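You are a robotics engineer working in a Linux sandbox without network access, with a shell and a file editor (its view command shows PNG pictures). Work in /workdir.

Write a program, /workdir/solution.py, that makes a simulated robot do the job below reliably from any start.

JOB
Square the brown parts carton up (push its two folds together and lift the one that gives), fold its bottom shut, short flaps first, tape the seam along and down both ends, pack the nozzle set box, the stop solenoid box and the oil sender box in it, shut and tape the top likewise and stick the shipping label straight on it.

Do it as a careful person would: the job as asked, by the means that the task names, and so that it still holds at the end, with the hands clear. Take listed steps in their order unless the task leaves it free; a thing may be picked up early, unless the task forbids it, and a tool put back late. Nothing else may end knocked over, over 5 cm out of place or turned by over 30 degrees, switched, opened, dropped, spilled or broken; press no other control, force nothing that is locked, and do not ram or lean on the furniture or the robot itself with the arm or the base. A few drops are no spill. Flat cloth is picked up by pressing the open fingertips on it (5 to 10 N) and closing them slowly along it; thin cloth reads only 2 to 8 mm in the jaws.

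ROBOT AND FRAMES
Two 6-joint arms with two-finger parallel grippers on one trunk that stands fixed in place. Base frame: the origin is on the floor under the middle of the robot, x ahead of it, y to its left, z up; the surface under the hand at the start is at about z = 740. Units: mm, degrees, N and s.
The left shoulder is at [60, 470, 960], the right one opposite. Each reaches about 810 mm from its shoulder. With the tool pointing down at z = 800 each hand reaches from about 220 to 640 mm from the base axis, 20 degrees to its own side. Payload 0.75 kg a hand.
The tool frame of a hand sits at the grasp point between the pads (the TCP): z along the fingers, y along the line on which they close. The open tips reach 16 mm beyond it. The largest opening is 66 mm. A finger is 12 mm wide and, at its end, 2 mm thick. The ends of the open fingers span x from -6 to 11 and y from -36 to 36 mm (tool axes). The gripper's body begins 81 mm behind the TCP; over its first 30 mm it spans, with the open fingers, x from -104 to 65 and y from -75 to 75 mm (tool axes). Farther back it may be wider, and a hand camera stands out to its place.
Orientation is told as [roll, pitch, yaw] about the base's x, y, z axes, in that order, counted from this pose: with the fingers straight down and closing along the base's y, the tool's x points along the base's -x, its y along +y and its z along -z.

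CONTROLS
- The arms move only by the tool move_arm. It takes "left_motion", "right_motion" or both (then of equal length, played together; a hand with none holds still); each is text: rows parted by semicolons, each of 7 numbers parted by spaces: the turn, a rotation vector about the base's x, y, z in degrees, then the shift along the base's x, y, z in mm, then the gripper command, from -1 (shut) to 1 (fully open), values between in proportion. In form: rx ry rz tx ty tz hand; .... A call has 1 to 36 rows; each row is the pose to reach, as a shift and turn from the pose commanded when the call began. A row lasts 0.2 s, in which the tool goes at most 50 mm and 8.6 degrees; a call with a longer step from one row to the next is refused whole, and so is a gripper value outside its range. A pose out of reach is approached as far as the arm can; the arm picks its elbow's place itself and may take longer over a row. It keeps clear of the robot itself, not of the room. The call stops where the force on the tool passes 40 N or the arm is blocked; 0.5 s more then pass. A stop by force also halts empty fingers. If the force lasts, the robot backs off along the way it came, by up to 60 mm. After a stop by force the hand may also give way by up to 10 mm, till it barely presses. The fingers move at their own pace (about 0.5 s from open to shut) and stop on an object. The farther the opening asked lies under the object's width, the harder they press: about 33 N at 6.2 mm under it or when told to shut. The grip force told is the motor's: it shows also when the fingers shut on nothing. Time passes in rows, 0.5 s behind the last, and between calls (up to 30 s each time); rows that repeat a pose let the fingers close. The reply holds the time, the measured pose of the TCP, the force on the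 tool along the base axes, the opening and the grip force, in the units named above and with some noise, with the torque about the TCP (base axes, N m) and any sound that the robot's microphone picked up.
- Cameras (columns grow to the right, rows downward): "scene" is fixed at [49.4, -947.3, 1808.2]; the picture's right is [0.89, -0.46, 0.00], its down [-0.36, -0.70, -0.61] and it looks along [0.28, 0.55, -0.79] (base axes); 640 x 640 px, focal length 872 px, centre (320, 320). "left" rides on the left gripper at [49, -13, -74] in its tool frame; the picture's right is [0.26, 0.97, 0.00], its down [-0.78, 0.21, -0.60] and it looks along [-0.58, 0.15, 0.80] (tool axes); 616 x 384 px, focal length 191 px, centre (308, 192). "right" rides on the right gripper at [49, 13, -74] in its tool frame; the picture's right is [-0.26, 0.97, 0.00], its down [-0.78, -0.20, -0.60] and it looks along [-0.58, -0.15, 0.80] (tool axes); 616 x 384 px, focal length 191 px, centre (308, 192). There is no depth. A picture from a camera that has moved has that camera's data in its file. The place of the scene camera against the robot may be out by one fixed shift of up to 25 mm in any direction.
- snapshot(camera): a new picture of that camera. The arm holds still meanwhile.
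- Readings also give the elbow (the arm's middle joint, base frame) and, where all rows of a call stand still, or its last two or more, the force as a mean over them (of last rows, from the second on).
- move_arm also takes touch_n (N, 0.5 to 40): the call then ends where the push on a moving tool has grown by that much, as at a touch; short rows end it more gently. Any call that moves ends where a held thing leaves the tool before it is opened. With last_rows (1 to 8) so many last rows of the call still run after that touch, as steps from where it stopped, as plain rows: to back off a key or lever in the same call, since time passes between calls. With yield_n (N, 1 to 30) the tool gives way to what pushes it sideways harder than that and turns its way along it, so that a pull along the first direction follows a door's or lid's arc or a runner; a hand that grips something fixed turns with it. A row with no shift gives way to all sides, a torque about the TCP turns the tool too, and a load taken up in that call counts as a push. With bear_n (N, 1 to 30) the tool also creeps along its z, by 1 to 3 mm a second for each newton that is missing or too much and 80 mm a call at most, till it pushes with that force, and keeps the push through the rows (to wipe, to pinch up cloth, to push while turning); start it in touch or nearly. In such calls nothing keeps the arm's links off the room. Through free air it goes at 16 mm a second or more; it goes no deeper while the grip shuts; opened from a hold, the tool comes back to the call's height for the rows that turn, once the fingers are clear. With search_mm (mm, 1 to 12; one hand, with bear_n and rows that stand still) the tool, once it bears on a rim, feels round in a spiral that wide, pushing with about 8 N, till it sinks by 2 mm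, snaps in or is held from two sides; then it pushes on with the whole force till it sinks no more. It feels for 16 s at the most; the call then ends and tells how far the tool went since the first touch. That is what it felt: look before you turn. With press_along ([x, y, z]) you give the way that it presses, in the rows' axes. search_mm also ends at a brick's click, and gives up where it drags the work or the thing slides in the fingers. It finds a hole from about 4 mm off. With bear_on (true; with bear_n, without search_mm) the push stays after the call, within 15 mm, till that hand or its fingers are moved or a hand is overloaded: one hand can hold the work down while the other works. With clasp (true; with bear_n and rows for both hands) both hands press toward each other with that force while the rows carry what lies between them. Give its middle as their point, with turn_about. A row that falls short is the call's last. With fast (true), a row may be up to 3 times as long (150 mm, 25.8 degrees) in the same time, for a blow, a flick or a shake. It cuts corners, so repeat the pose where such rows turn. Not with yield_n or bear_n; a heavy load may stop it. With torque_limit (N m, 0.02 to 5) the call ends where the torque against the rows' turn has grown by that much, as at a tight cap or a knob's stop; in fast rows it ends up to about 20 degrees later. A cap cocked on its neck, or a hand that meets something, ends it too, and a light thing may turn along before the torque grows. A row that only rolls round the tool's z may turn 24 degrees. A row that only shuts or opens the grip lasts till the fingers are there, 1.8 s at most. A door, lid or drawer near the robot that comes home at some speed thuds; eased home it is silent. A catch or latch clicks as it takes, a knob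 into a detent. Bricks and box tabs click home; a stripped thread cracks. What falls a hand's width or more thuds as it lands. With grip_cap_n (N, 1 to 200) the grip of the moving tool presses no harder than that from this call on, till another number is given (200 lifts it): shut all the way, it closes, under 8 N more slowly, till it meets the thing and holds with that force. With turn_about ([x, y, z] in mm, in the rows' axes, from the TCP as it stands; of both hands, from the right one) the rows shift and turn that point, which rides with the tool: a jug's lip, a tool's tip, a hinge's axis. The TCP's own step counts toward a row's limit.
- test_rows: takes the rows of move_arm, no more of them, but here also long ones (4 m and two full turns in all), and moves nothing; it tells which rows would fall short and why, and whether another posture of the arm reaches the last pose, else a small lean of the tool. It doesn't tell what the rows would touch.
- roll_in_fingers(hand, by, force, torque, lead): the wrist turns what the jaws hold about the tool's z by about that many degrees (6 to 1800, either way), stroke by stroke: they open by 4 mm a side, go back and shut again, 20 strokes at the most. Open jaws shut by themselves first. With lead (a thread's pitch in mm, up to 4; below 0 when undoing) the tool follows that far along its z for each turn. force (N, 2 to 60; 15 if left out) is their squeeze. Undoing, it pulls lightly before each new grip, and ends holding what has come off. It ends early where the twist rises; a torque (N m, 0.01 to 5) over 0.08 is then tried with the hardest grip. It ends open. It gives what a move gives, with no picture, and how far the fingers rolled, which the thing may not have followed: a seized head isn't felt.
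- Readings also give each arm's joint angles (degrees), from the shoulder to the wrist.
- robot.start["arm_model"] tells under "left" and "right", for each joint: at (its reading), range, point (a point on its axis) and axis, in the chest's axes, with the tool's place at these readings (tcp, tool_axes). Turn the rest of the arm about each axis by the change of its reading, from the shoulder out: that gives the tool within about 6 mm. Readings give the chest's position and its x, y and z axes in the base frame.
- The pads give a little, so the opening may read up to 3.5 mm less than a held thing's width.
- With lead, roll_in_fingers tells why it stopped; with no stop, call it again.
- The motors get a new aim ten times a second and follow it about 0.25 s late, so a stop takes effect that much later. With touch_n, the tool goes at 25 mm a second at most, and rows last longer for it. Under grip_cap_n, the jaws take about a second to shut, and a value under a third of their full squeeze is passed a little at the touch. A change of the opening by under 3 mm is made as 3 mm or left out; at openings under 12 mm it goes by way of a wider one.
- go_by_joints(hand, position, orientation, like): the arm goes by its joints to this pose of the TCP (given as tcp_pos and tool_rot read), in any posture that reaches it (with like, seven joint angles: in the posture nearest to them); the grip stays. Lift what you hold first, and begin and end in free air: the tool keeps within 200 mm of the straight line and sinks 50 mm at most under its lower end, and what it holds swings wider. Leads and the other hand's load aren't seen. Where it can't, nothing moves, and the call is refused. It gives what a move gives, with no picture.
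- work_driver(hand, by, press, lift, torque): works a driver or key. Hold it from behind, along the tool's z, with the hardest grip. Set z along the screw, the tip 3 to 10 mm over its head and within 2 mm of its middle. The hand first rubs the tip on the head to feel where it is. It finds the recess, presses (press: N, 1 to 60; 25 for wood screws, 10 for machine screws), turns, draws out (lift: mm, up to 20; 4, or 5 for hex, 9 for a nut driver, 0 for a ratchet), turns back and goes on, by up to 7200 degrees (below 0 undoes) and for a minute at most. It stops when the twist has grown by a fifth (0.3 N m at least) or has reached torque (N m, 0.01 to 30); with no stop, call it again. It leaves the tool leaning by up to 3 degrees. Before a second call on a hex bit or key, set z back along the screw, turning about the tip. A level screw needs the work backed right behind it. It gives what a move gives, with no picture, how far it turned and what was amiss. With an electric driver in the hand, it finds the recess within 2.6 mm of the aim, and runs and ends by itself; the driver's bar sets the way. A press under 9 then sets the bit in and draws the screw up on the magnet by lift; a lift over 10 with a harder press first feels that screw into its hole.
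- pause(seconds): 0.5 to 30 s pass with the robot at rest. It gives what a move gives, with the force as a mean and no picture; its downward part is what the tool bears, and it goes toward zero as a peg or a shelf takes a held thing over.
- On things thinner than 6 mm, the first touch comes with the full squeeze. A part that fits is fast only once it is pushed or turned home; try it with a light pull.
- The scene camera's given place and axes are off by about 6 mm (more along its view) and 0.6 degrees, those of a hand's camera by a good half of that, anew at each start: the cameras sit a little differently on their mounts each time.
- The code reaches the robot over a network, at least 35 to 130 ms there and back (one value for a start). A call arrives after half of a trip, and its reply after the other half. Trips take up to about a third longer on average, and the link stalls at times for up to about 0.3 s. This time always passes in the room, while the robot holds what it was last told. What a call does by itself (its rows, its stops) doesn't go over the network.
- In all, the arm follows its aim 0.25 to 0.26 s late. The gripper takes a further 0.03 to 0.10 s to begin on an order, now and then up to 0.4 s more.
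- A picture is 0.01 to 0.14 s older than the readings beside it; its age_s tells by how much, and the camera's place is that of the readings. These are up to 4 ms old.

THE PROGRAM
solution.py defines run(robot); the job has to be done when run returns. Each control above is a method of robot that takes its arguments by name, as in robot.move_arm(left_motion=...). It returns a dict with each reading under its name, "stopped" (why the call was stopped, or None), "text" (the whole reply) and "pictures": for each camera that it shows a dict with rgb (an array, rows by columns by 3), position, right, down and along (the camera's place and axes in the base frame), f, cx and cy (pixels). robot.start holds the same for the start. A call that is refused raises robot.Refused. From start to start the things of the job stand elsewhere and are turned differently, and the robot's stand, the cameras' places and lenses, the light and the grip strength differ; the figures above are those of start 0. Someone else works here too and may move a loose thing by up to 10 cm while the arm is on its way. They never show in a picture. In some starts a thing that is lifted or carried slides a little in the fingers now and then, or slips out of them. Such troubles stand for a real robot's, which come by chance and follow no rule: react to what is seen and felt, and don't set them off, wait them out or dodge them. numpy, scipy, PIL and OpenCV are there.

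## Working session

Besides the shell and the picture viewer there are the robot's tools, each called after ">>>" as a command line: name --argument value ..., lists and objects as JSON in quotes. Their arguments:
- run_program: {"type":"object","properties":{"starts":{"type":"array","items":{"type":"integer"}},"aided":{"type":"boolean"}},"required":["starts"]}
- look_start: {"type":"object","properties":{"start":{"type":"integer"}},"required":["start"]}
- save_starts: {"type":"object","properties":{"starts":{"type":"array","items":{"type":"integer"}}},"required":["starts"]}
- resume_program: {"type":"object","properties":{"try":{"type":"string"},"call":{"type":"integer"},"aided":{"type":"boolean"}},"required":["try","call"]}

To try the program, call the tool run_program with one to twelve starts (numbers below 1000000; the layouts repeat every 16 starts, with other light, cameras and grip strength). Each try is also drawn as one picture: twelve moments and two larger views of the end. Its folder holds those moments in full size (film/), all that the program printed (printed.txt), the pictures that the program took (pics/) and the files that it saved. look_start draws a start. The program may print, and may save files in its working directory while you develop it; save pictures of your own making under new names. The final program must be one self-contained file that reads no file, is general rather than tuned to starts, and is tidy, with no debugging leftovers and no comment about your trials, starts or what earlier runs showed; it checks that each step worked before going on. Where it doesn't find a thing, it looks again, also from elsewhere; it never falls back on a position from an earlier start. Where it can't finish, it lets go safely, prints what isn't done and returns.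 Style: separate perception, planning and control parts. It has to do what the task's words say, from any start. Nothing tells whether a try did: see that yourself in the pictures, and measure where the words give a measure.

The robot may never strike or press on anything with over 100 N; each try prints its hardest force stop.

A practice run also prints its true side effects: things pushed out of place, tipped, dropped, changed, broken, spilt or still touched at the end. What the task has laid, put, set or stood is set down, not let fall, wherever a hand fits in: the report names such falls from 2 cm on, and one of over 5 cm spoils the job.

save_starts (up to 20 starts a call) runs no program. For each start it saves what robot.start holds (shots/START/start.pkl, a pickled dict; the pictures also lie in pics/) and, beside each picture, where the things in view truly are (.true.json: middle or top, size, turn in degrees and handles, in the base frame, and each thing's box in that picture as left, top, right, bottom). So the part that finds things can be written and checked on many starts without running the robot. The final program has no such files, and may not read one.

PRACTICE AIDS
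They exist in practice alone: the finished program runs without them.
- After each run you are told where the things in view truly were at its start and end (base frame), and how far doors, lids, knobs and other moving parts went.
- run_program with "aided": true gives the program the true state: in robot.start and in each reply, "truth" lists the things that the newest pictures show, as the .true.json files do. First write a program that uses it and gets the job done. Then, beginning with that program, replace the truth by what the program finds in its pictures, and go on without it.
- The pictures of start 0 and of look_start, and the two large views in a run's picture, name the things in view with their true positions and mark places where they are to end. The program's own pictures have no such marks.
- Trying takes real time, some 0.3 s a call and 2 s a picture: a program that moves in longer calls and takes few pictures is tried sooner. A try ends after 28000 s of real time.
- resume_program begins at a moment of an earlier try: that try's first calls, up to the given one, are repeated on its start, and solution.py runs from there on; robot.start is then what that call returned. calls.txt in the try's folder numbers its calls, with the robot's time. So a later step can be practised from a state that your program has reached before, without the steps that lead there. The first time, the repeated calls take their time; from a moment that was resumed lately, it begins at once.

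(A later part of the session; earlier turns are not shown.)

```bash
cd /workdir && wc -l src/*.py && cat src/job.py
```

```text
   191 src/ctl.py
   170 src/dev.py
   155 src/geo.py
   795 src/job.py
   593 src/plan.py
   547 src/see.py
   172 src/things.py
  2623 total


# ======================================================================================
# The job: getting about and looking, which every step needs
# ======================================================================================

class Unfinished(Exception):
    """The job can't go on."""


def attempts(failure, count=3):
    """Counts the tries at a step, which leaves the loop once it is seen to have worked."""
    yield from range(count)
    raise Unfinished(failure)


class Worker:
    """The robot, and what it knows of the bench."""

    def __init__(self, robot):
        self.rig = Rig(robot)
        self.left, self.right = self.rig.left, self.rig.right
        self.eyes, self.poses, self.doubted = None, {}, set()
        self.taping_place = self.packing_place = self.gun_home = None
        self.tube = self.tipped = self.standing = None
        self.top = UPRIGHT_TOP
        self.put_down = None

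    @property
    def mouth(self):
        return on_bench(self.standing, self.top)

    @property
    def clear_level(self):
        """The height at which the fingertips pass over everything."""
        return self.top + FLAP + 45

    def room(self, but, standing=None):
        """What a hand that goes for this thing has to keep clear of, now or once the carton stands somewhere."""
        standing = self.standing if standing is None else standing
        if standing is None:
            return room_of(self.poses, *(name for name in self.poses if name != but))
        others = (name for name in self.poses if name not in (but, CARTON))
        return room_of(self.poses, *others) + [standing_obstacle(standing)]

    def both(self, pose_of, frame, *steps, **options):
        """Both hands go through poses that mirror each other."""
        self.rig.move(**{hand: [pose_of(frame, hand, *step) for step in steps] for hand in HANDS}, **options)

    def rise(self, *hands):
        low = {hand: raised(hand, self.rig.arms[hand].goal, self.clear_level) for hand in hands
               if self.rig.arms[hand].goal[0][2] < self.clear_level - 5}
        if low:
            self.rig.move(free=True, **low)

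    def hop(self, **poses):
        """Up, across and down to the given poses. A hand that is not named goes to its rest; None keeps it still."""
        poses = {hand: pose for hand, pose in {**REST, **poses}.items() if pose is not None}
        moving = {hand: pose for hand, pose in poses.items()
                  if steps_needed(self.rig.arms[hand].goal, pose, 8, 3) > 1 or pose is not REST[hand]}
        for _ in range(2):
            self.rise(*moving)
            if not moving or self.rig.travel(**{hand: raised(hand, pose, self.clear_level) for hand, pose in moving.items()}):
                break
        low = {hand: pose for hand, pose in moving.items() if pose[0][2] < self.clear_level}
        if low:
            self.rig.move(free=True, **low)

    def check_grip(self, hand, width):
        if not -12 < self.rig.arms[hand].width - width < 11:
            raise Mishap(f"the {hand} hand doesn't hold what it should")

    def lower(self, *hands):
        """Lowers a load till it touches down."""
        self.rig.move(step=5, touch_n=10, **{hand: lifted(self.rig.arms[hand].goal, -130) for hand in hands})

    def let_go(self):
        """Puts down what is held, opens the hands and draws them back along the fingers."""
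        put_down, self.put_down = self.put_down, None
        with contextlib.suppress(Mishap):
            if put_down:
                put_down()
        for hand, arm in self.rig.arms.items():
            with contextlib.suppress(Mishap):
                if arm.p[2] < self.clear_level + 60:
                    self.rig.move(dwell=2, grip_cap_n=200, **{hand: (None, None, min(FULL_OPENING, arm.width + 16))})
                    back = within_reach(hand, arm.p - 110 * arm.R[:, 2] + 10 * Z, arm.R)
                    self.rig.move(step=20, free=True, **{hand: (back, arm.R)})

    @contextlib.contextmanager
    def careful(self):
        """After a mishap the hands let go safely, so that the step can look and try again."""
        try:
            yield
        except Mishap:
            self.let_go()
        self.put_down = None

    def pictures(self, *cameras):
        return [self.eyes.picture(shot) for shot in self.rig.shoot(*cameras)]

    def view(self, **poses):
        self.hop(**{hand: raised(hand, pose, self.clear_level) for hand, pose in poses.items()})

    def look(self, target, finder, skew=0.0):
        """Looks at a place from more and more sides till the finder gives something."""
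        pictures = []
        for variant in range(3):
            with self.careful():
                self.view(**side_views(vec(*target), variant, skew))
            pictures += self.pictures(*HANDS, "scene")
            found = finder(pictures)
            if found is not None:
                return found
        return None

    def overview(self, variant):
        shots = []
        for i, poses in enumerate(survey_poses(variant)):
            self.view(**poses)
            shots += self.rig.shoot(*HANDS, *["scene"] * (i % 4 == 0))
        return shots

    def screened(self, pictures, name):
        """The pictures without what the feeder and the standing carton may hide of a thing."""
        parts = on_table([(None, FEEDER)], *self.poses[LABEL])
        if self.standing is not None:
            parts += standing_carton(self.top)(self.standing)
        level = max(solid[:, 2].max() for _, solid in MODELS[name](self.poses[name]))
        return [picture.hide([solid for _, solid in parts], level) for picture in pictures]

    def locate(self, name):
        """Finds a thing on the table near where it was last seen, else anywhere."""
        last = self.poses[name]
        pose = self.look((*last[:2], TABLE), lambda pictures: FINDERS[name](self.screened(pictures, name), around(last, 180)))
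        for variant in attempts(f"the {name} is nowhere to be seen"):
            if pose is None:
                pose = FINDERS[name](self.screened(map(self.eyes.picture, self.overview(variant)), name))
            if pose is not None:
                self.poses[name] = pose
                return pose

    def glance(self, name, *hands):
        """The thing's pose as seen from where the hands hover; None unless it has hardly changed."""
        last = self.poses[name]
        pose = sure(Fit(MODELS[name], last, (8, 8, 5), self.screened(self.pictures(*hands, "scene"), name)), 0.4)
        return pose if pose is not None and near(pose, last, 15, 12) else None

    def confirm(self, name, *hands):
        """Makes sure that nobody has moved a thing. One that had to be looked for just now is taken to be there."""
        pose = self.glance(name, *hands)
        if pose is None and name not in self.doubted:
            self.doubted.add(name)
            raise Mishap(f"the {name} has been moved")
        self.doubted.discard(name)
        return self.poses[name] if pose is None else pose

    def sees_standing(self, top, guesses):
        """The hands look from opposite corners, so that each sees one short flap against the table."""
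        found = self.look((*guesses[0][:2], top - 50), lambda pictures: find_standing_carton(pictures, top, guesses), 48)
        if found is not None:
            self.top, self.standing = top, found
        return found is not None

    def see_carton(self, place=None, flaps=None):
        """Finds the standing carton, which may have gone to a place, and each flap to an angle. Gives their angles."""
        places = [self.standing[:3]] + [place] * (place is not None)
        before = self.standing[3:].clip(None, 90)
        angles = product(*map(set, zip(before, before if flaps is None else flaps)))
        guesses = [vec(*where, *some) for where in places for some in angles]
        if not self.sees_standing(self.top, guesses):
            raise Unfinished("the carton isn't standing where it should")
        return self.standing[3:]


def survey(worker):
    """Finds everything, calibrates the arms and cameras on it, and chooses where to work."""
    for variant in range(3):
        shots = worker.overview(variant)
        eyes = worker.eyes = Eyes(shots)
        eyes.calibrate(shots, [(flat_carton, spot_flat_carton([eyes.picture(shot) for shot in shots]))])
        found = find_everything([eyes.picture(shot) for shot in shots])
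        if CARTON in found:
            fit = eyes.calibrate(shots, [(MODELS[name], pose) for name, pose in found.items()])
            worker.poses.update(zip(found, fit.values.reshape(-1, 3)))
            if len(worker.poses) == len(FINDERS) and fit.agreement > 0.75:
                for hand, arm in worker.rig.arms.items():
                    arm.correct(eyes.offsets[hand])
                worker.taping_place, worker.packing_place = taping_place(worker.poses), packing_place(worker.poses)
                return
    raise Unfinished("not all things are seen clearly")


# ======================================================================================
# The job: picking things up and setting them down
# ======================================================================================

def take_box(worker, name, hold):
    hand, rig = hold.hand, worker.rig
    worker.hop(**{hand: raised(hand, box_grip(name, worker.poses[name], hold, 85), 0)})
    pose = worker.poses[name] = worker.confirm(name, hand)
    rig.settle(**{hand: box_grip(name, pose, hold, 35)})
    rig.move(step=12, **{hand: box_grip(name, pose, hold)})
    if norm(rig.arms[hand].lag()) > 9:
        raise Mishap(f"a finger has landed on the {name}")
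    rig.move(dwell=3, **{hand: (None, None, 0)})
    worker.check_grip(hand, BOXES[name][2])
    worker.put_down = functools.partial(return_box, worker, name, hold)


def set_box_down(worker, name, spot, hold):
    hand, level, move = hold.hand, hold._replace(roll=0), worker.rig.move
    move(step=15, **{hand: box_grip(name, spot, level, lift=10, opening=0)})
    move(step=5, **{hand: box_grip(name, spot, level, lift=-4, opening=0)})
    move(dwell=2, **{hand: box_grip(name, spot, level, lift=-1)})
    worker.poses[name], worker.put_down = spot, None
    move(step=20, free=True, **{hand: raised(hand, box_grip(name, spot, level, 85), 0)})


def return_box(worker, name, hold):
    worker.check_grip(hold.hand, BOXES[name][2])
    worker.hop(**{hold.hand: box_grip(name, worker.poses[name], hold._replace(roll=0), lift=40, opening=0)})
    set_box_down(worker, name, worker.poses[name], hold)


def move_box(worker, name, spot_cost):
    """Carries a box to the spot on the table that costs least."""
    for _ in attempts(f"the {name} can't be moved", 6):
        room = worker.room(name)
        hold, spot = plan_carry(name, worker.poses[name], room, spot_cost)
        with worker.careful():
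            take_box(worker, name, hold)
            worker.rig.move(step=25, free=True, **{hold.hand: carrying_way(name, worker.poses[name], spot, hold, room)})
            worker.check_grip(hold.hand, BOXES[name][2])
            set_box_down(worker, name, spot, hold)
        if near(worker.locate(name), spot, 20, 180) and hold.hand == "left":
            return


def grab_gun(worker):
    """Picks the gun up by its handle."""
    move, arm = worker.rig.move, worker.right
    worker.hop(right=gun_grip(handy(worker.poses[GUN]), 130))
    pose = worker.poses[GUN] = worker.confirm(GUN, "right")
    if worker.gun_home is None:
        worker.gun_home = pose
    move(right=gun_grip(handy(pose), 45), step=15, free=True)
    worker.rig.settle(right=gun_grip(handy(pose), 45))
    move(right=gun_grip(handy(pose)), step=10, free=True)
    move(right=(None, None, 0), dwell=5)
    worker.check_grip("right", GUN_HANDLE_WIDTH)
    worker.put_down = functools.partial(lay_gun, worker, pose)
    move(right=(arm.p + 150 * Z, None), step=15, free=True)


def lay_gun(worker, spot):
    move, arm, pose = worker.rig.move, worker.right, handy(spot)
    worker.check_grip("right", GUN_HANDLE_WIDTH)
    worker.hop(right=gun_grip(pose, lift=130, opening=0))
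    move(right=gun_grip(pose, lift=40, opening=0), step=15, free=True)
    worker.check_grip("right", GUN_HANDLE_WIDTH)
    move(right=gun_grip(pose, lift=-4, opening=0), step=5)
    move(right=(None, None, 50), dwell=3)
    worker.poses[GUN], worker.put_down = pose, None
    move(right=(arm.p + 15 * Z, None), step=10)
    move(right=(arm.p + 130 * Z, None), step=20, free=True)


def move_gun(worker, spot):
    for _ in attempts("the tape gun can't be moved"):
        with worker.careful():
            grab_gun(worker)
            lay_gun(worker, spot)
        if near(worker.locate(GUN), spot, 30, 22):
            return


def clear_space(worker, space):
    """Also moves the boxes that would be hard to get at once the carton stands beside them."""
    for name in sorted(BOXES, key=lambda name: -worker.poses[name][1]):
        pose, later = worker.poses[name], worker.room(name, worker.packing_place)
        if in_the_way(name, pose, space) or packing_hold(name, pose, later)[1] > 40:
            move_box(worker, name, parking_cost(name, space, later))
    if in_the_way(GUN, worker.poses[GUN], space):
        move_gun(worker, gun_parking(worker.poses[GUN], space))


# ======================================================================================
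# The job: squaring the carton up
# ======================================================================================

def slide_flat_carton(worker):
    """Makes room, and slides the flat carton to where both hands can get at its folds."""
    rig, arms, place = worker.rig, worker.rig.arms, squaring_place(worker.poses)
    for attempt in attempts("the flat carton doesn't slide to its place", 8):
        start, tolerance = worker.poses[CARTON], 8 * 1.2 ** attempt
        clear_space(worker, np.vstack([squaring_space(start, place), work_space(worker.taping_place, worker.packing_place)]))
        if near(start, place, tolerance, tolerance / 2.5):
            return
        ways, end = sliding_stroke(start, place, worker.room(CARTON))
        with worker.careful():
            worker.hop(**{hand: raised(hand, lifted(way[0], 130), 0) for hand, way in ways.items()})
            worker.confirm(CARTON, *ways)
            rig.move(free=True, **{hand: lifted(way[0], 12) for hand, way in ways.items()})
            depths = {hand: rig.press(hand, way[0], -Z, 4) for hand, way in ways.items()}
            rig.move(step=15, dwell=2, **{hand: [lifted(pose, -depths[hand]) for pose in way] for hand, way in ways.items()})
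            rig.move(step=5, dwell=1, **{hand: (arms[hand].goal[0] + 0.8 * arms[hand].lag() * (1, 1, 0),) for hand in ways})
            rig.move(step=10, free=True, **{hand: (arms[hand].p + 15 * Z,) for hand in ways})
< truncated lines 318-475 >
...nd_folder, goal, (34, -28, 60), dwell=2, grip_cap_n=200)
            worker.both(end_folder, goal, (34, 20, 60), (34, 90, 60), step=20, free=True)
        flaps = worker.see_carton(worker.taping_place, (90, 90, *worker.standing[5:]))
        if min(flaps[:2]) > 55 and near(worker.standing, worker.taping_place, 12 + 6 * attempt, 5 + 2 * attempt):
            return


FOLDING_WAY = (12, 46), (24, 41), (35, 26), (42, 11), (45, -4)
LIFTING_WAY = (-88, 2, 35), (-58, 6, 35), (-45, 34, 30), (-20, 46)


def fold_sides_together(worker):
    mouth = worker.mouth
    worker.hop(**{hand: side_folder(mouth, hand, -25, 92) for hand in HANDS})
    worker.both(side_folder, mouth, (-25, 46), step=15, free=True)
    worker.both(side_folder, mouth, *FOLDING_WAY, step=7, dwell=10)


def fold_sides_singly(worker):
    """The right hand keeps both short flaps down till the first long one lies over them."""
    move = worker.rig.move
    left, right = (functools.partial(side_folder, worker.mouth, hand) for hand in HANDS)
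    worker.hop(left=left(-90, 60, 35), right=right(42, 100, 22, FULL_OPENING))
    move(left=left(*LIFTING_WAY[0]), right=right(42, -16, 22, FULL_OPENING), step=12)
    move(left=[left(*step) for step in LIFTING_WAY[1:] + FOLDING_WAY], step=8)
    move(right=[right(42, 60), right(-90, 60, 35), right(*LIFTING_WAY[0])], step=25, free=True)
    move(right=[right(*step) for step in LIFTING_WAY[1:] + FOLDING_WAY], step=8, dwell=10)


def fold_sides(worker):
    """Creases the long flaps over the short ones. They spring halfway back, and are held down for the tape."""
    for attempt in attempts("the long flaps don't fold"):
        with worker.careful():
            (fold_sides_singly if attempt or worker.top == UPRIGHT_TOP else fold_sides_together)(worker)
            worker.both(side_folder, worker.mouth, (40, 20), (25, 60), (0, 90), step=20, free=True)
        if min(worker.see_carton(flaps=(90, 90, 45, 45))[2:]) > 22:
            return


def spread_sides(worker):
    """Bends the long flaps outwards, to make room for a hand."""
    for _ in attempts("the long flaps don't stay open"):
        both = functools.partial(worker.both, side_folder, worker.mouth)
        with worker.careful():
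            worker.hop(**{hand: side_folder(worker.mouth, hand, 18, 100) for hand in HANDS})
            both((18, 52), step=15, free=True)
            both((-10, 50), (-35, 37), (-48, 12), (-48, -3), (-44, -20), step=8, dwell=10)
            both((-40, 15), (-25, 55), (-15, 110), step=20, free=True)
        if max(worker.see_carton(flaps=(0, 0, -60, -60))[2:]) < -45:
            return


# ======================================================================================
# The job: taping
# ======================================================================================

def take_gun(worker, aside):
    """Picks the gun up and sees how it sits in the hand."""
    grab_gun(worker)
    arm, pictures = worker.right, []
    for poses in gun_showings(worker.mouth):
        worker.check_grip("right", GUN_HANDLE_WIDTH)
        worker.hop(**poses)
        pictures += [picture.relative_to(arm.p, arm.R) for picture in worker.pictures("left", "scene")]
    slip = find_held_gun(pictures)
    if slip is None:
        raise Mishap("the gun isn't seen in the hand")
    gun = HeldGun(slip, aside)
    worker.put_down = functools.partial(put_gun_down, worker, gun)
    if norm(slip[:3]) > 25 or norm(slip[3:]) > 12:
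        raise Mishap("the gun sits badly in the hand")
    return gun


def roll(worker, gun, *steps, **options):
    worker.rig.move(right=[gun.rolling(worker.mouth, *step) for step in steps], **{"step": 5, "swing": 4, **options})
    worker.check_grip("right", GUN_HANDLE_WIDTH)


def tape_far_end(worker, gun):
    """Up the far wall, pressing till the tape is heard to run. The left hand holds both flaps shut."""
    mouth, rig = worker.mouth, worker.rig
    rig.travel(left=seam_holder(mouth, -30, 85))
    rig.move(left=seam_holder(mouth, -30, 50), free=True)
    rig.move(left=seam_holder(mouth, -30, 5), step=8)
    rig.press("left", seam_holder(mouth, -30, 0), -Z, 14)
    roll(worker, gun, (140, 40, 10), (130, -40, 10), step=25, free=True)
    rig.sounds.clear()
    for along in (74, 66, 58):
        roll(worker, gun, (100, -40, 10), (along, -40, 10), (along, -18, 10), (78, -12, 10))
        if rig.sounds[-1:] == ["rip"]:
            break
    rig.sounds.clear()


def tape_far_half(worker, gun):
    """A hand that trails shows the roller to be caught behind the edge."""
    for berth in (0, 16, 30):
        roll(worker, gun, *over_far_edge(berth))
        if worker.right.lag() @ worker.mouth.x > -11:
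            break
    roll(worker, gun, (25, -3, 0))


def tape_near_half(worker, gun):
    """The left hand makes way and presses beside the tape; the gun leans over and goes on along the seam."""
    mouth, rig = worker.mouth, worker.rig
    rig.move(left=[seam_holder(mouth, -35, 15), seam_holder(mouth, -70, 70)], step=15, free=True)
    rig.move(left=[edge_holder(mouth, 150, 70), edge_holder(mouth, 100, 50), edge_holder(mouth, 45, 30)], free=True)
    rig.press("left", edge_holder(mouth, 45, 0), -Z, 14)
    over = gun.through_straight_wrist(mouth, 25, 25)
    rig.move(right=[gun.rolling(mouth, 25, 25, 0), over[0]], step=20, swing=5, free=True)
    rig.move(right=over[1:], step=45, swing=8.1, free=True)
    roll(worker, gun, (32, 22, -55), step=20, free=True)
    roll(worker, gun, *ALONG_NEAR_HALF)


def tape_near_end(worker, gun):
    """Feels for the near wall, rolls down it and cuts the tape. A roller that is caught under the flaps starts again lower."""
    mouth, rig = worker.mouth, worker.rig
    way = ROUND_NEAR_EDGE
    for height in (-8, -20):
        roll(worker, gun, *way, (NEAR_WALL - 10, height, NEAR_LEAN), step=3)
        along = NEAR_WALL + rig.press("right", gun.rolling(mouth, NEAR_WALL, height, NEAR_LEAN), mouth.x, 12, 30)
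        roll(worker, gun, (along, height - 15, NEAR_LEAN), step=4)
        if worker.right.lag() @ Z > -6:
            break
        way = (along, height, NEAR_LEAN), (NEAR_WALL - 10, height + 4, NEAR_LEAN)
    roll(worker, gun, *cutting_way(along, height - 15), step=4, swing=3)
    roll(worker, gun, (-145, 70, -30), step=20, free=True)
    rig.move(left=edge_holder(mouth, 75, 60), step=20, free=True)


def put_gun_down(worker, gun):
    """Turns the wrist back, if it is turned over, and lays the gun where it was taken from."""
    mouth, move, arm = worker.mouth, worker.rig.move, worker.right
    worker.check_grip("right", GUN_HANDLE_WIDTH)
    worker.hop(right=None)
    low = 70 - mouth.local(arm.p + arm.R @ gun.roller)[2]
    if low > 10:
        move(right=lifted(arm.goal, low), step=20, free=True)
    if arm.joints[4] < 0:
        over = gun.through_straight_wrist(mouth, -20, 80)
        move(right=over[-1], step=30, swing=5, free=True)
        move(right=over[-2::-1], step=45, swing=8.1, free=True)
        move(right=gun.rolling(mouth, -20, 80, 0), free=True)
    move(right=(arm.goal[0] - 130 * mouth.y, None), free=True)
    lay_gun(worker, worker.poses[GUN])


def is_taped(worker):
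    pictures = []
    for poses in tape_views(worker.mouth):
        worker.hop(**poses)
        pictures += worker.pictures(*HANDS, "scene")
        if tape_is_whole(pictures, worker.mouth):
            return True
    return False


def tape_seam(worker):
    """The strip has to look whole, and to have been heard to be cut only once. After a bad one the gun aims aside."""
    asides = [0, 8, -8, 0, 12, -12]
    for _ in attempts("the tape doesn't cover the seam and both ends", len(asides)):
        worker.locate(GUN)
        with worker.careful():
            gun = take_gun(worker, asides[0])
            for stretch in (tape_far_end, tape_far_half, tape_near_half, tape_near_end, put_gun_down):
                stretch(worker, gun)
            del asides[0]
        if min(worker.see_carton(flaps=SHUT)[2:]) > 65 and worker.rig.sounds.count("snap") < 2 and is_taped(worker):
            return


def return_gun(worker):
    if not near(worker.locate(GUN), worker.gun_home, 30, 22):
        move_gun(worker, worker.gun_home)


# ======================================================================================
# The job: packing
# ======================================================================================

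def lower_into_carton(worker, name, hold):
    move, width = worker.rig.move, BOXES[name][2]
    inside = functools.partial(in_carton, name, worker.mouth, hold)
    move(left=box_grip(name, worker.poses[name], hold, lift=40, opening=0), step=15, free=True)
    worker.check_grip("left", width)
    worker.hop(left=inside(190))
    worker.rig.settle(left=inside(150))
    worker.check_grip("left", width)
    if not move(left=[inside(45), inside(10)], step=5, touch_n=16) and worker.left.p[2] > inside(20)[0][2]:
        raise Mishap(f"the {name} meets something on its way in")
    move(left=inside(-4), step=5, dwell=1)
    worker.check_grip("left", width)
    move(left=inside(-2, width + 10), dwell=2)
    worker.put_down = None
    move(left=[inside(45, width + 10), inside(190, width + 10)], step=20, free=True)


def is_packed(worker, name):
    """Looks into the carton, and for the box elsewhere if it isn't seen there."""
    worker.see_carton()
    worker.hop(left=inside_view(worker.mouth))
    if shows_through(worker.pictures("left", "scene"), worker.mouth, BOXES[name][0]):
        return True
    return (np.abs(worker.mouth.local(vec(*worker.locate(name)[:2], 0))[:2]) < (HALF_LENGTH, HALF_WIDTH)).all()


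def pack(name, worker):
    worker.locate(name)
    for _ in attempts(f"the {name} doesn't get into the carton", 5):
        room = worker.room(name)
        if packing_hold(name, worker.poses[name], room)[1] > 45:
            move_box(worker, name, lambda spot: 2 * packing_hold(name, spot, room)[1])
        hold, _ = packing_hold(name, worker.poses[name], room)
        with worker.careful():
            take_box(worker, name, hold)
            lower_into_carton(worker, name, hold)
        if is_packed(worker, name):
            del worker.poses[name]
            return


# ======================================================================================
# The job: the label
# ======================================================================================

def take_label(worker, hold):
    """Pinches the label's free corner and lifts it straight off the feeder."""
    rig = worker.rig
    watch = side_views(vec(*worker.poses[LABEL][:2], TABLE))["right"]
    worker.hop(left=label_grip(worker.poses[LABEL], LABEL_LEVEL + 20, hold, 60, 30), right=raised("right", watch, worker.clear_level))
    worker.confirm(LABEL, "right")
    grip = functools.partial(label_grip, worker.poses[LABEL], hold=hold)
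    rig.settle(left=grip(LABEL_LEVEL, back=30, opening=30))
    rig.move(left=grip(LABEL_LEVEL, opening=30), step=8, free=True)
    rig.settle(left=grip(LABEL_LEVEL, opening=30))
    rig.move(left=(None, None, 0), dwell=4)
    rig.move(left=grip(LABEL_LEVEL + 30), step=3, free=True)
    rig.move(left=grip(LABEL_LEVEL + 110), step=15, free=True)


def aim_label(worker, hold):
    """Holds the label over its place. Gives the pose to aim at for it to land there, however it sits in the fingers."""
    mouth, place = worker.mouth, label_place(worker.mouth)
    hover, pictures = label_grip(place, worker.top + 45, hold), []
    for view in held_label_views(mouth):
        worker.hop(left=None, right=view)
        if not pictures:
            worker.rig.move(left=[lifted(hover, 40), hover], step=25, free=True)
        worker.rig.settle(left=hover)
        pictures += worker.pictures("right", "scene")
        seen = find_held_label(pictures, place, worker.top + 45, hold.tilt) if len(pictures) > 2 else None
        if seen is not None:
            return corrected(place, seen)
    raise Mishap("the label isn't in the hand")


def press_label(worker, along, opening):
    worker.rig.move(right=label_presser(worker.mouth, along, 10, opening), free=True)
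    worker.rig.press("right", label_presser(worker.mouth, along, 0, opening), -Z, 6)


def lay_label(worker, aim, hold):
    """The right hand sticks the far half down, so that the left one can slip out from under the near corner."""
    rig, mouth = worker.rig, worker.mouth
    level = worker.top + label_rest(hold)
    rig.settle(left=label_grip(aim, worker.top + 38, hold))
    rig.move(left=label_grip(aim, level, hold), step=3, dwell=1)
    rig.travel(right=label_presser(mouth, 28, 70, 26))
    press_label(worker, 28, 26)
    rig.move(left=label_grip(aim, level + 3, hold, 0, 10), dwell=3)
    rig.move(left=label_grip(aim, level, hold, 50, 10), step=4)
    worker.hop(right=None)
    for along in (18, 6, -6, -18):
        rig.move(right=lifted(worker.right.goal, 18), step=10, free=True)
        press_label(worker, along, 48)
    rig.move(right=lifted(worker.right.goal, 40), step=10, free=True)


def stick_label(worker):
    for _ in attempts("the label doesn't get on to the carton", 4):
        hold = label_hold(worker.locate(LABEL))
        with worker.careful():
            take_label(worker, hold)
            lay_label(worker, aim_label(worker, hold), hold)
        worker.see_carton()
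        place = label_place(worker.mouth)
        seen = worker.look((*place[:2], worker.top), lambda pictures: find_stuck_label(pictures, place, worker.top))
        if seen is not None:
            if not near(seen, place, 25, 6):
                raise Unfinished("the label has gone on crooked")
            return


# ======================================================================================
# The job, step by step
# ======================================================================================

STEPS = [("find the things", survey),
         ("square the carton up", square_carton),
         ("stand it bottom up", stand_upturned),
         ("fold the bottom's short flaps", fold_ends),
         ("fold the bottom's long flaps", fold_sides),
         ("tape the bottom", tape_seam),
         ("tip the carton over", tip_over),
         ("stand it upright", stand_upright),
         ("open its top", spread_sides),
         *((f"pack the {name}", functools.partial(pack, name)) for name in BOXES),
         ("fold the top's short flaps", fold_ends),
         ("fold the top's long flaps", fold_sides),
         ("tape the top", tape_seam),
         ("stick the label on", stick_label),
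         ("put the tape gun back", return_gun)]


def run(robot):
    worker = Worker(robot)
    for index, (_, step) in enumerate(STEPS):
        try:
            step(worker)
        except Exception as trouble:
            worker.let_go()
            print(f"Stopped: {trouble}. Not done: " + "; ".join(title for title, _ in STEPS[index:]) + ".")
            break
    else:
        print("The carton is packed, taped and labelled.")
    with contextlib.suppress(Mishap):
        worker.hop()
```

```bash
cd /workdir && cat src/ctl.py src/dev.py
```

```text
# ======================================================================================
# Control
# ======================================================================================

ROWS_PER_CALL, ROW_SHIFT, ROW_TURN = 36, 49.0, 8.4


class Mishap(Exception):
    """Something has gone wrong that another try may put right."""


def between(a, b, share):
    """The pose that lies a share of the way from pose a to pose b."""
    return a[0] + (b[0] - a[0]) * share, from_rotvec(rotvec(b[1] @ a[1].T) * share) @ a[1]


def steps_needed(a, b, shift, angle):
    return max(1, math.ceil(norm(b[0] - a[0]) / shift), math.ceil(norm(rotvec(b[1] @ a[1].T)) / angle))


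def at_tcp(pose):
    """Poses are those of the point between the fingertips; the robot's rows move its TCP."""
    return pose[0] - TIP * pose[1][:, 2], pose[1]


class Arm:
    """One arm: what it reads, where it is meant to be, and the command that brings it there."""

    def __init__(self, name, reply):
        self.name, self.offsets = name, np.zeros(6)
        self.read(reply)
        self.opening = min(FULL_OPENING, self.width)
        self.lead = vec(0, 0.1, 0.1, 0, 0, 0)
        self.rebase()

    def read(self, reply):
        R = from_rpy(reply[self.name + "_tool_rot"])
        self.told = vec(*reply[self.name + "_tcp_pos"]) + TIP * R[:, 2], R
        self.force = vec(*reply[self.name + "_ft_force"])
        self.width = reply[self.name + "_gripper_width"]
        angles = reply[self.name + "_joint angles"]
        self.joints = nearest_joints(self.name, *self.told, vec(*angles[:2], *angles[3:])) + self.offsets
        self.p, self.R = forward_kinematics(self.name, self.joints)

    def correct(self, offsets):
        """From now on, poses are true ones: the joints stand by `offsets` off their readings."""
        self.joints, self.offsets = self.joints + offsets - self.offsets, offsets
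        self.p, self.R = forward_kinematics(self.name, self.joints)
        self.rebase()

    def command_for(self, q, lead):
        sag, trail = joint_give(q)
        return forward_kinematics(self.name, q - self.offsets - sag + trail * lead)

    def rebase(self):
        """In free air: takes the pose as read for the goal, and infers the command from it."""
        self.goal, self.goal_joints = (self.p, self.R), self.joints
        self.command = self.command_for(self.joints, self.lead)

    def halted(self):
        """After a stop the robot commands the pose at which it stands."""
        sag, trail = joint_give(self.joints)
        self.lead = np.clip(sag / trail, -1, 1)
        self.goal, self.goal_joints = (self.p, self.R), self.joints
        self.command = self.told

    def aim(self, pose):
        """The command for the next goal: each joint is led by as much as friction holds it back."""
        q = nearest_joints(self.name, *pose, self.goal_joints)
        self.lead = np.clip(self.lead + (q - self.goal_joints) / 0.12, -1, 1)
        self.goal, self.goal_joints = pose, q
        return self.command_for(q, self.lead)

    def lag(self):
        return self.goal[0] - self.p


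class Rig:
    """Both arms and the cameras. A waypoint is (position, orientation, opening); None keeps a part."""

    def __init__(self, robot):
        self.robot, self.reply, self.sounds = robot, robot.start, []
        self.arms = {name: Arm(name, robot.start) for name in HANDS}
        self.left, self.right = self.arms["left"], self.arms["right"]

    def take(self, reply):
        self.reply = reply
        self.sounds += re.findall(r"\w+", " ".join(re.findall(r"heard:(.*)", reply["text"])))
        for arm in self.arms.values():
            arm.read(reply)

    def shoot(self, *cameras):
        arms = {name: (arm.joints - arm.offsets, arm.width) for name, arm in self.arms.items()}
        return [Shot(camera, self.robot.snapshot(camera=camera)["pictures"][camera], arms) for camera in cameras]

    def move(self, left=None, right=None, step=40.0, swing=7.0, dwell=0, free=False, **options):
        """Straight moves through waypoints, `step` mm and `swing` degrees a row. False if cut short."""
        routes = {name: route if isinstance(route, list) else [route]
                  for name, route in (("left", left), ("right", right)) if route is not None}
        last = {name: (*self.arms[name].goal, self.arms[name].opening) for name in routes}
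        paths = {name: [] for name in routes}
        for i in range(max(map(len, routes.values()))):
            ends = {}
            for name, route in routes.items():
                given = (*route[min(i, len(route) - 1)], None, None)
                ends[name] = tuple(old if new is None else new for new, old in zip(given, last[name]))
            n = max(steps_needed(last[name], ends[name], step, swing) for name in routes)
            for name, end in ends.items():
                paths[name] += [(*between(last[name], end, k / n), end[2]) for k in range(1, n + 1)]
            last = ends
        return self.follow({name: path + path[-1:] * dwell for name, path in paths.items()}, free, **options)

    def travel(self, left=None, right=None):
        """A move through free air in which every joint turns evenly."""
        ends = {name: end for name, end in (("left", left), ("right", right)) if end is not None}
        lines, n = {}, 1
        for name, end in ends.items():
            first = self.arms[name].goal_joints
            lines[name] = first, easy_joints(name, end[0], end[1]) - first
            poses = [forward_kinematics(name, first + lines[name][1] * k / 12) for k in range(13)]
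            n = max(n, *(steps_needed(a, b, 44 / 12, 7.6 / 12) for a, b in zip(poses, poses[1:])))
        return self.follow({name: [(*forward_kinematics(name, first + change * k / n), ends[name][2])
                                   for k in range(1, n + 1)] for name, (first, change) in lines.items()}, True)

    def settle(self, tolerance=1.5, **poses):
        """In free air: corrects until the hands read the given poses."""
        for _ in range(4):
            if all(norm(self.arms[name].p - pose[0]) < tolerance for name, pose in poses.items()):
                return
            self.move(free=True, **poses)

    def press(self, hand, pose, way, lag, most=25.0):
        """Moves through a pose and on along a way till the hand trails by `lag`. Gives how far on that was."""
        depth = lag
        while self.move(step=4, dwell=1, **{hand: (pose[0] + depth * way, *pose[1:])}) and depth < most:
            missing = lag - self.arms[hand].lag() @ way
            if missing < 1.5:
                break
            depth += min(missing, lag)
        return depth

    def follow(self, paths, free, **options):
        """Plays rows of poses. Only a stop for something that left the fingers is passed over."""
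        while any(paths.values()):
            rows, owners = {name: [] for name in paths}, []
            last = {name: self.arms[name].command for name in paths}
            for i in range(len(next(iter(paths.values())))):
                aims = {name: self.arms[name].aim(path[i][:2]) for name, path in paths.items()}
                n = max(steps_needed(at_tcp(last[name]), at_tcp(aims[name]), ROW_SHIFT, ROW_TURN) for name in paths)
                for name, aim in aims.items():
                    rows[name] += [(*between(last[name], aim, k / n), paths[name][i][2]) for k in range(1, n + 1)]
                last, owners = aims, owners + [i] * n
            played = len(owners)
            for first in range(0, len(owners), ROWS_PER_CALL):
                if not self.send({name: part[first:first + ROWS_PER_CALL] for name, part in rows.items()}, options):
                    slip = re.search(r"row (\d+).*left the tool", self.reply["stopped"] or "")
                    if not slip:
                        return False
                    played = min(played, first + int(slip[1]))
                    break
            paths = {name: path[owners[played - 1] + 1:] for name, path in paths.items()}
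        if free:
            for name in paths:
                self.arms[name].rebase()
        return True

    def send(self, rows, options):
        motions = {}
        for name, part in rows.items():
            p0, R0 = at_tcp(self.arms[name].command)
            motions[name + "_motion"] = ";".join(
                " ".join("%.3f" % v for v in (*rotvec(R @ R0.T), *(at_tcp((p, R))[0] - p0), 2 * opening / FULL_OPENING - 1))
                for p, R, opening in part)
        try:
            self.take(self.robot.move_arm(**motions, **options))
        except self.robot.Refused as refusal:
            for name in rows:
                self.arms[name].rebase()
            raise Mishap(f"a move was refused ({refusal})")
        stop = self.reply["stopped"]
        done = not stop and "out of reach" not in self.reply["text"]
        for name, part in rows.items():
            arm = self.arms[name]
            arm.command, arm.opening = part[-1][:2], part[-1][2]
            if not done:
                arm.halted()
        if stop and "left the tool" not in stop and "touch_n" not in options:
            raise Mishap("a hand has run into something")
        return done


# ---- dev only
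import pickle, time
np.set_printoptions(precision=1,suppress=True,linewidth=150)
_LOG=open('log.txt','w')
def log(*a):
    _LOG.write(' '.join(str(x) for x in a)+'\n'); _LOG.flush()
def fm(v,k=0): return ','.join('%.*f'%(k,x) for x in v)
_N=[0]; TRUTH={}; _SHOTS=open('shots.pkl','wb')
_send0=Rig.send
def _send(s,rows,options):
    ok=_send0(s,rows,options); _N[0]+=1
    if not ok: log('  STOP#%d'%_N[0],str(s.reply['stopped'])[:70],[l[:160] for l in s.reply['text'].split('\n') if 'out of reach' in l])
    snd=[l for l in s.reply['text'].split('\n') if 'sound' in l.lower() or 'heard' in l.lower()]
    if snd: log('  SND#%d'%_N[0],' '.join(snd).replace('heard: ',''))
    return ok
Rig.send=_send
_aim0=Arm.aim; _W={}
def _aim(s,pose):
    c=_aim0(s,pose); q=s.goal_joints-s.offsets; sl=reach_left(s.name,*pose)
    if (sl<6 or (q<JOINT_RANGE[:,0]+1).any() or (q>JOINT_RANGE[:,1]-1).any()) and _W.get(s.name)!=_N[0]:
        _W[s.name]=_N[0]; log('  IKWARN#%d'%_N[0],s.name,q.round(),round(sl))
    return c
Arm.aim=_aim
def _shoot(s,*cams):
    arms={n:(a.joints-a.offsets,a.width) for n,a in s.arms.items()}; out=[]
    for c in cams:
        rep=s.robot.snapshot(camera=c); _N[0]+=1; d=rep['pictures'][c]; out.append(Shot(c,d,arms))
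        T={t['name'].replace('brown parts ',''):t for t in rep.get('truth',[])}
        for t in T.values(): t['n']=_N[0]
        TRUTH.update(T)
        pickle.dump((_N[0],c,{**d,'rgb':cv2.imencode('.png',d['rgb'])[1]},arms,T),_SHOTS); _SHOTS.flush()
    return out
Rig.shoot=_shoot
def show(r,tag='',hands='lr'):
    o='#%d %s'%(_N[0],tag)
    for a in r.arms.values():
        if a.name[0] in hands: o+=' |%s p%s e%s F%s w%.0f'%(a.name[0],fm(a.p),fm(-a.lag()),fm(a.force),a.width)
    log(o)
def truth(r,cam='scene'):
    if cam: r.shoot(cam)
    return {k:t for k,t in TRUTH.items() if t['n']>=_N[0]-(0 if cam else 2)}
def state(r,cam='scene',watch=('carton',)):
    T=truth(r,cam); o=[]
    for n,t in T.items():
        if 'now' in t and ('flap' in n and abs(t['now'])>2 or 'left wall' in n): o.append('%s=%.0f'%(''.join(w[0] for w in n.split()[1:]),t['now']))
    for n in watch:
        if n in T: o.append('%s(%d,%d,%d)y%dt%d'%(n.split()[-1].upper(),*T[n]['centre'],T[n]['yaw'],T[n]['tilt']))
    log('    ',' '.join(sorted(o))); return T

def dbg(s,tag='',cam='scene'):
    show(s.rig,tag); state(s.rig,cam)
def _wrap(cls,name,after=None,res=True):
    f=getattr(cls,name) if cls else globals()[name]
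    def g(*a,**k):
        r=f(*a,**k)
        log('#%d'%_N[0],name,*[x.split()[0] if isinstance(x,str) else '%s/%d/%d/%d/%d'%(x[0][0],*x[1:]) for x in a if isinstance(x,(str,Hold))],*([fm(r) if isinstance(r,(np.ndarray,LabelHold)) else r] if res else []),after(r,*a) if after else ''); return r
    setattr(cls,name,g) if cls else globals().__setitem__(name,g)
TN={CARTON:'carton',GUN:'blue tape gun',LABEL:'shipping label'}
def perr(name,p):
    t=TRUTH.get(TN.get(name,name))
    if t is None or p is None: return ''
    return 'err %s,%.0f'%(fm(p[:2]-t['centre'][:2]),wrap(p[2]-t['yaw']-90*(name==LABEL),180))+(' tilt%d'%t['tilt'] if name in BOXES and t['tilt']>3 else '')
import sys, types, traceback
_M=sys.modules['sol']=types.ModuleType('sol')
for _k,_c in list(globals().items()):
    if isinstance(_c,type) and _c.__module__==__name__: _c.__module__='sol'; setattr(_M,_k,_c)
def true_carton(s):
    if not TRUTH: return ''
    n=max(t['n'] for t in TRUTH.values()); T={k:t for k,t in TRUTH.items() if t['n']>=n-2}
    W={k.split()[1]:vec(*t['centre']) for k,t in T.items() if k.endswith('wall')}
    if 'carton' in T: W['front']=vec(*T['carton']['centre'])
    o=''
    if 'front' in W and 'back' in W: o='%s,%.0f'%(fm(((W['front']+W['back'])/2)[:2]),wrap(heading(W['front']-W['back'])+90,180))
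    elif 'left' in W and 'right' in W: o='%s,%.0f'%(fm(((W['left']+W['right'])/2)[:2]),wrap(heading(W['left']-W['right']),180))
    side='bottom' if s.top>900 or s.standing is None else 'top'
    return 'true '+o+' '+' '.join(sorted('%s%.0f'%(k.split()[1][0] if 'flap' in k else 'w',t['now']) for k,t in T.items() if side+' flap' in k or k.endswith('left wall')))
def boxes(s):
    m=s.mouth; return ' '.join('%s(%s)y%dt%d'%(n[:4],fm(m.local(vec(*TRUTH[n]['centre']))),wrap(TRUTH[n]['yaw']-m.yaw-90,180),TRUTH[n]['tilt']) for n in BOXES if n in TRUTH and TRUTH[n]['n']>_N[0]-4 and norm(m.local(vec(*TRUTH[n]['centre']))[:2])<120)
def label_truth(s):
    t=TRUTH.get('shipping label'); m=s.mouth
    return 'true %s y%.0f t%d'%(fm(m.local(vec(*t['centre']))),wrap(t['yaw']+90-m.yaw,180),t['tilt']) if t else ''
def roll_dbg(s,gun,step):
    m=s.mouth; a=s.right; T=truth(s.rig); g=T.get('blue tape gun'); o=''
    if g and 'handles' in g:
        c=m.local(vec(*g['centre'])); d=m.local(vec(*g['handles'][0]))-c
        lean=math.degrees(math.atan2(d[0],d[2]))+10.66; side=math.degrees(math.asin(d[1]/94.6))
        G=turn(X,-side)@np.column_stack([-Z,X,-Y])@turn(Z,-lean); o='true %s lean %.0f side %.0f'%(fm(c+G@GUN_ROLLER),lean,side)
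    log('#%d'%_N[0],' roll',fm(step),'read',fm(m.local(a.p+a.R@gun.roller)),o,'F',fm(a.force@m.R),'C',fm(m.local(vec(*T['carton']['centre']))) if 'carton' in T else '')
def _mishap(s,text):
    Exception.__init__(s,text); log('  MISHAP#%d'%_N[0],text,'<',*['%s:%d'%(f.name,f.lineno) for f in traceback.extract_stack()[:-1] if f.name not in ('move','follow','send','g','_send','<lambda>')][-2:])
Mishap.__init__=_mishap
_wrap(Worker,'locate',lambda r,s,n:perr(n,r)); _wrap(Worker,'glance',lambda r,s,n,*h:perr(n,r))
_wrap(Worker,'sees_standing',lambda r,s,*a:(fm(s.standing) if r else 'NOT SEEN')+' '+true_carton(s),False)
_wrap(None,'see_tube',lambda r,s,*a:fm(s.tube)+' '+true_carton(s),False)
_wrap(None,'see_tipped',lambda r,s,*a:fm(s.tipped) if r else 'NOT SEEN',False)
_wrap(None,'plan_carry',lambda r,*a:'%s to %s'%(fm(a[1]),fm(r[1])),False)
_wrap(None,'take_box',lambda r,s,n,h:'w%.0f'%s.rig.arms[h.hand].width,False)
_wrap(None,'find_held_gun'); _wrap(None,'is_taped'); _wrap(None,'is_packed',lambda r,s,n:boxes(s)); _wrap(None,'label_hold')
_wrap(None,'aim_label',lambda r,s,h:fm(r-label_place(s.mouth))+' '+label_truth(s),False); _wrap(None,'find_stuck_label',lambda r,p,place,t:fm(r-place) if r is not None else None,False)
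_press0=Rig.press
def _press(s,hand,pose,way,lag,most=25.0):
    d=_press0(s,hand,pose,way,lag,most)
    if lag>=10: log('#%d'%_N[0],'press',hand[0],'lag%d depth%.0f F%.0f'%(lag,d,-s.arms[hand].force@way))
    return d
Rig.press=_press
class Stop(Exception): pass
def trace(w,cams=('scene',),info=None,n=999):
    """snapshot and log after every call, in the mouth's frame"""
    send=Rig.send; left=[n]
    def g(s,rows,options):
        try: return send(s,rows,options)
        finally:
            m=w.mouth if w.standing is not None else Frame((0,0,0),0); k=_N[0]; s.shoot(*cams)
            fn=[f for f in traceback.extract_stack() if f.name not in ('move','follow','send','g','_send','_press','press','travel','settle','both','roll','hop','rise')][-1]
            log('#%d'%k,fn.name[:8],*['%s p%s e%s F%s w%.0f'%(h[0],fm(m.local(a.p)),fm(-a.lag()@m.R),fm(a.force@m.R),a.width) for h,a in s.arms.items() if h in rows],info(w) if info else true_carton(w))
            left[0]-=1
            if left[0]<=0: Rig.send=send; raise Unfinished('trace over')
    Rig.send=g
def gun_truth(w):
    g=TRUTH.get('blue tape gun'); m=w.mouth
    if not g or 'handles' not in g or g['n']<_N[0]-1: return ''
    c=m.local(vec(*g['centre'])); d=m.local(vec(*g['handles'][0]))-c
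    lean=math.degrees(math.atan2(d[0],d[2]))+10.66; side=math.degrees(math.asin(d[1]/94.6))
    G=turn(X,-side)@np.column_stack([-Z,X,-Y])@turn(Z,-lean); return 'roller %s l%.0f s%.0f'%(fm(c+G@GUN_ROLLER),lean,side)
def drive(robot,resume=None,last=99,hook=None,only=None):
    w=Worker(robot); first=0
    if resume:
        run,first=resume; d=pickle.load(open('/workdir/runs/%s/ck%d.pkl'%(run,first),'rb'))
        _N[0]=d.pop('_N'); w.__dict__.update(d); w.rig.robot=robot; w.rig.reply=robot.start; w.rig.sounds=[]
    if hook: hook(w)
    steps=STEPS
    if only: steps=(steps*3)[:first]+[(f.__name__,f) for f in only]
    for i in range(first,len(steps)+1):
        w.put_down=None; w.rig.robot=None; rep=w.rig.reply; w.rig.reply=None
        pickle.dump({**w.__dict__,'_N':_N[0]},open('ck%d.pkl'%i,'wb')); w.rig.robot=robot; w.rig.reply=rep
        log('== ck%d @%d t=%s'%(i,_N[0],rep.get('t')),getattr(steps[i][1],'__name__','pack') if i<len(steps) else 'END')
        if i>last or i==len(steps): break
        try: steps[i][1](w)
        except (Unfinished,Mishap) as e: log('UNFINISHED',e); break
        except Exception: log(traceback.format_exc()[-900:]); break
        if i==0: log('#',*[n[:3]+' '+fm(p)+' '+perr(n,p)+' |' for n,p in w.poses.items()],fm(w.taping_place),fm(w.packing_place))
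        if i==15: log('#',label_truth(w))
        if i==16: w.hop()
    return w
_travel0=Rig.travel
def _travel(s,left=None,right=None):
    for h,e in (('left',left),('right',right)):
        if e is None: continue
        a=s.arms[h].goal_joints; b=easy_joints(h,e[0],e[1]); z=[forward_kinematics(h,a+(b-a)*k/12)[0][2] for k in range(13)]
        if min(z)<min(z[0],z[-1])-22 or b[4]<-45: log('  DIP',h[0],fm(a),'>',fm(b),'%d/%d/%d'%(z[0],min(z),z[-1]),[f.name for f in traceback.extract_stack() if f.name not in ('hop','view','_travel','g','look')][-1])
    return _travel0(s,left,right)
Rig.travel=_travel
def auto_resume(robot,*cands):
    t=robot.start['t']; best=None
    for run,k in cands:
        m=re.search(r'== ck%d @(\d+) t=([\d.]+)'%k,open('/workdir/runs/%s/log.txt'%run).read()); d=abs(float(m[2])+0.8-t)
        if best is None or d<best[0]: best=(d,run,k)
    log('resume',best); return best[1:]
def edge_trace(pics=True):
    """after each roll or press of the gun: lag, true roller, sounds"""
    global roll
    roll0=roll
    def roll(w,gun,*steps,**o):
        n=len(w.rig.sounds); roll0(w,gun,*steps,**o)
        if o.get('free'): return
        if pics: w.rig.shoot('scene')
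        g=gun_truth(w).split()
        log('  ROLL %s lag %s > %s %s'%(fm(steps[-1][:2]),fm((w.right.lag()@w.mouth.R)[::2]),g[1]+g[2] if g else '',''.join(x[0].upper() for x in w.rig.sounds[n:])))
```

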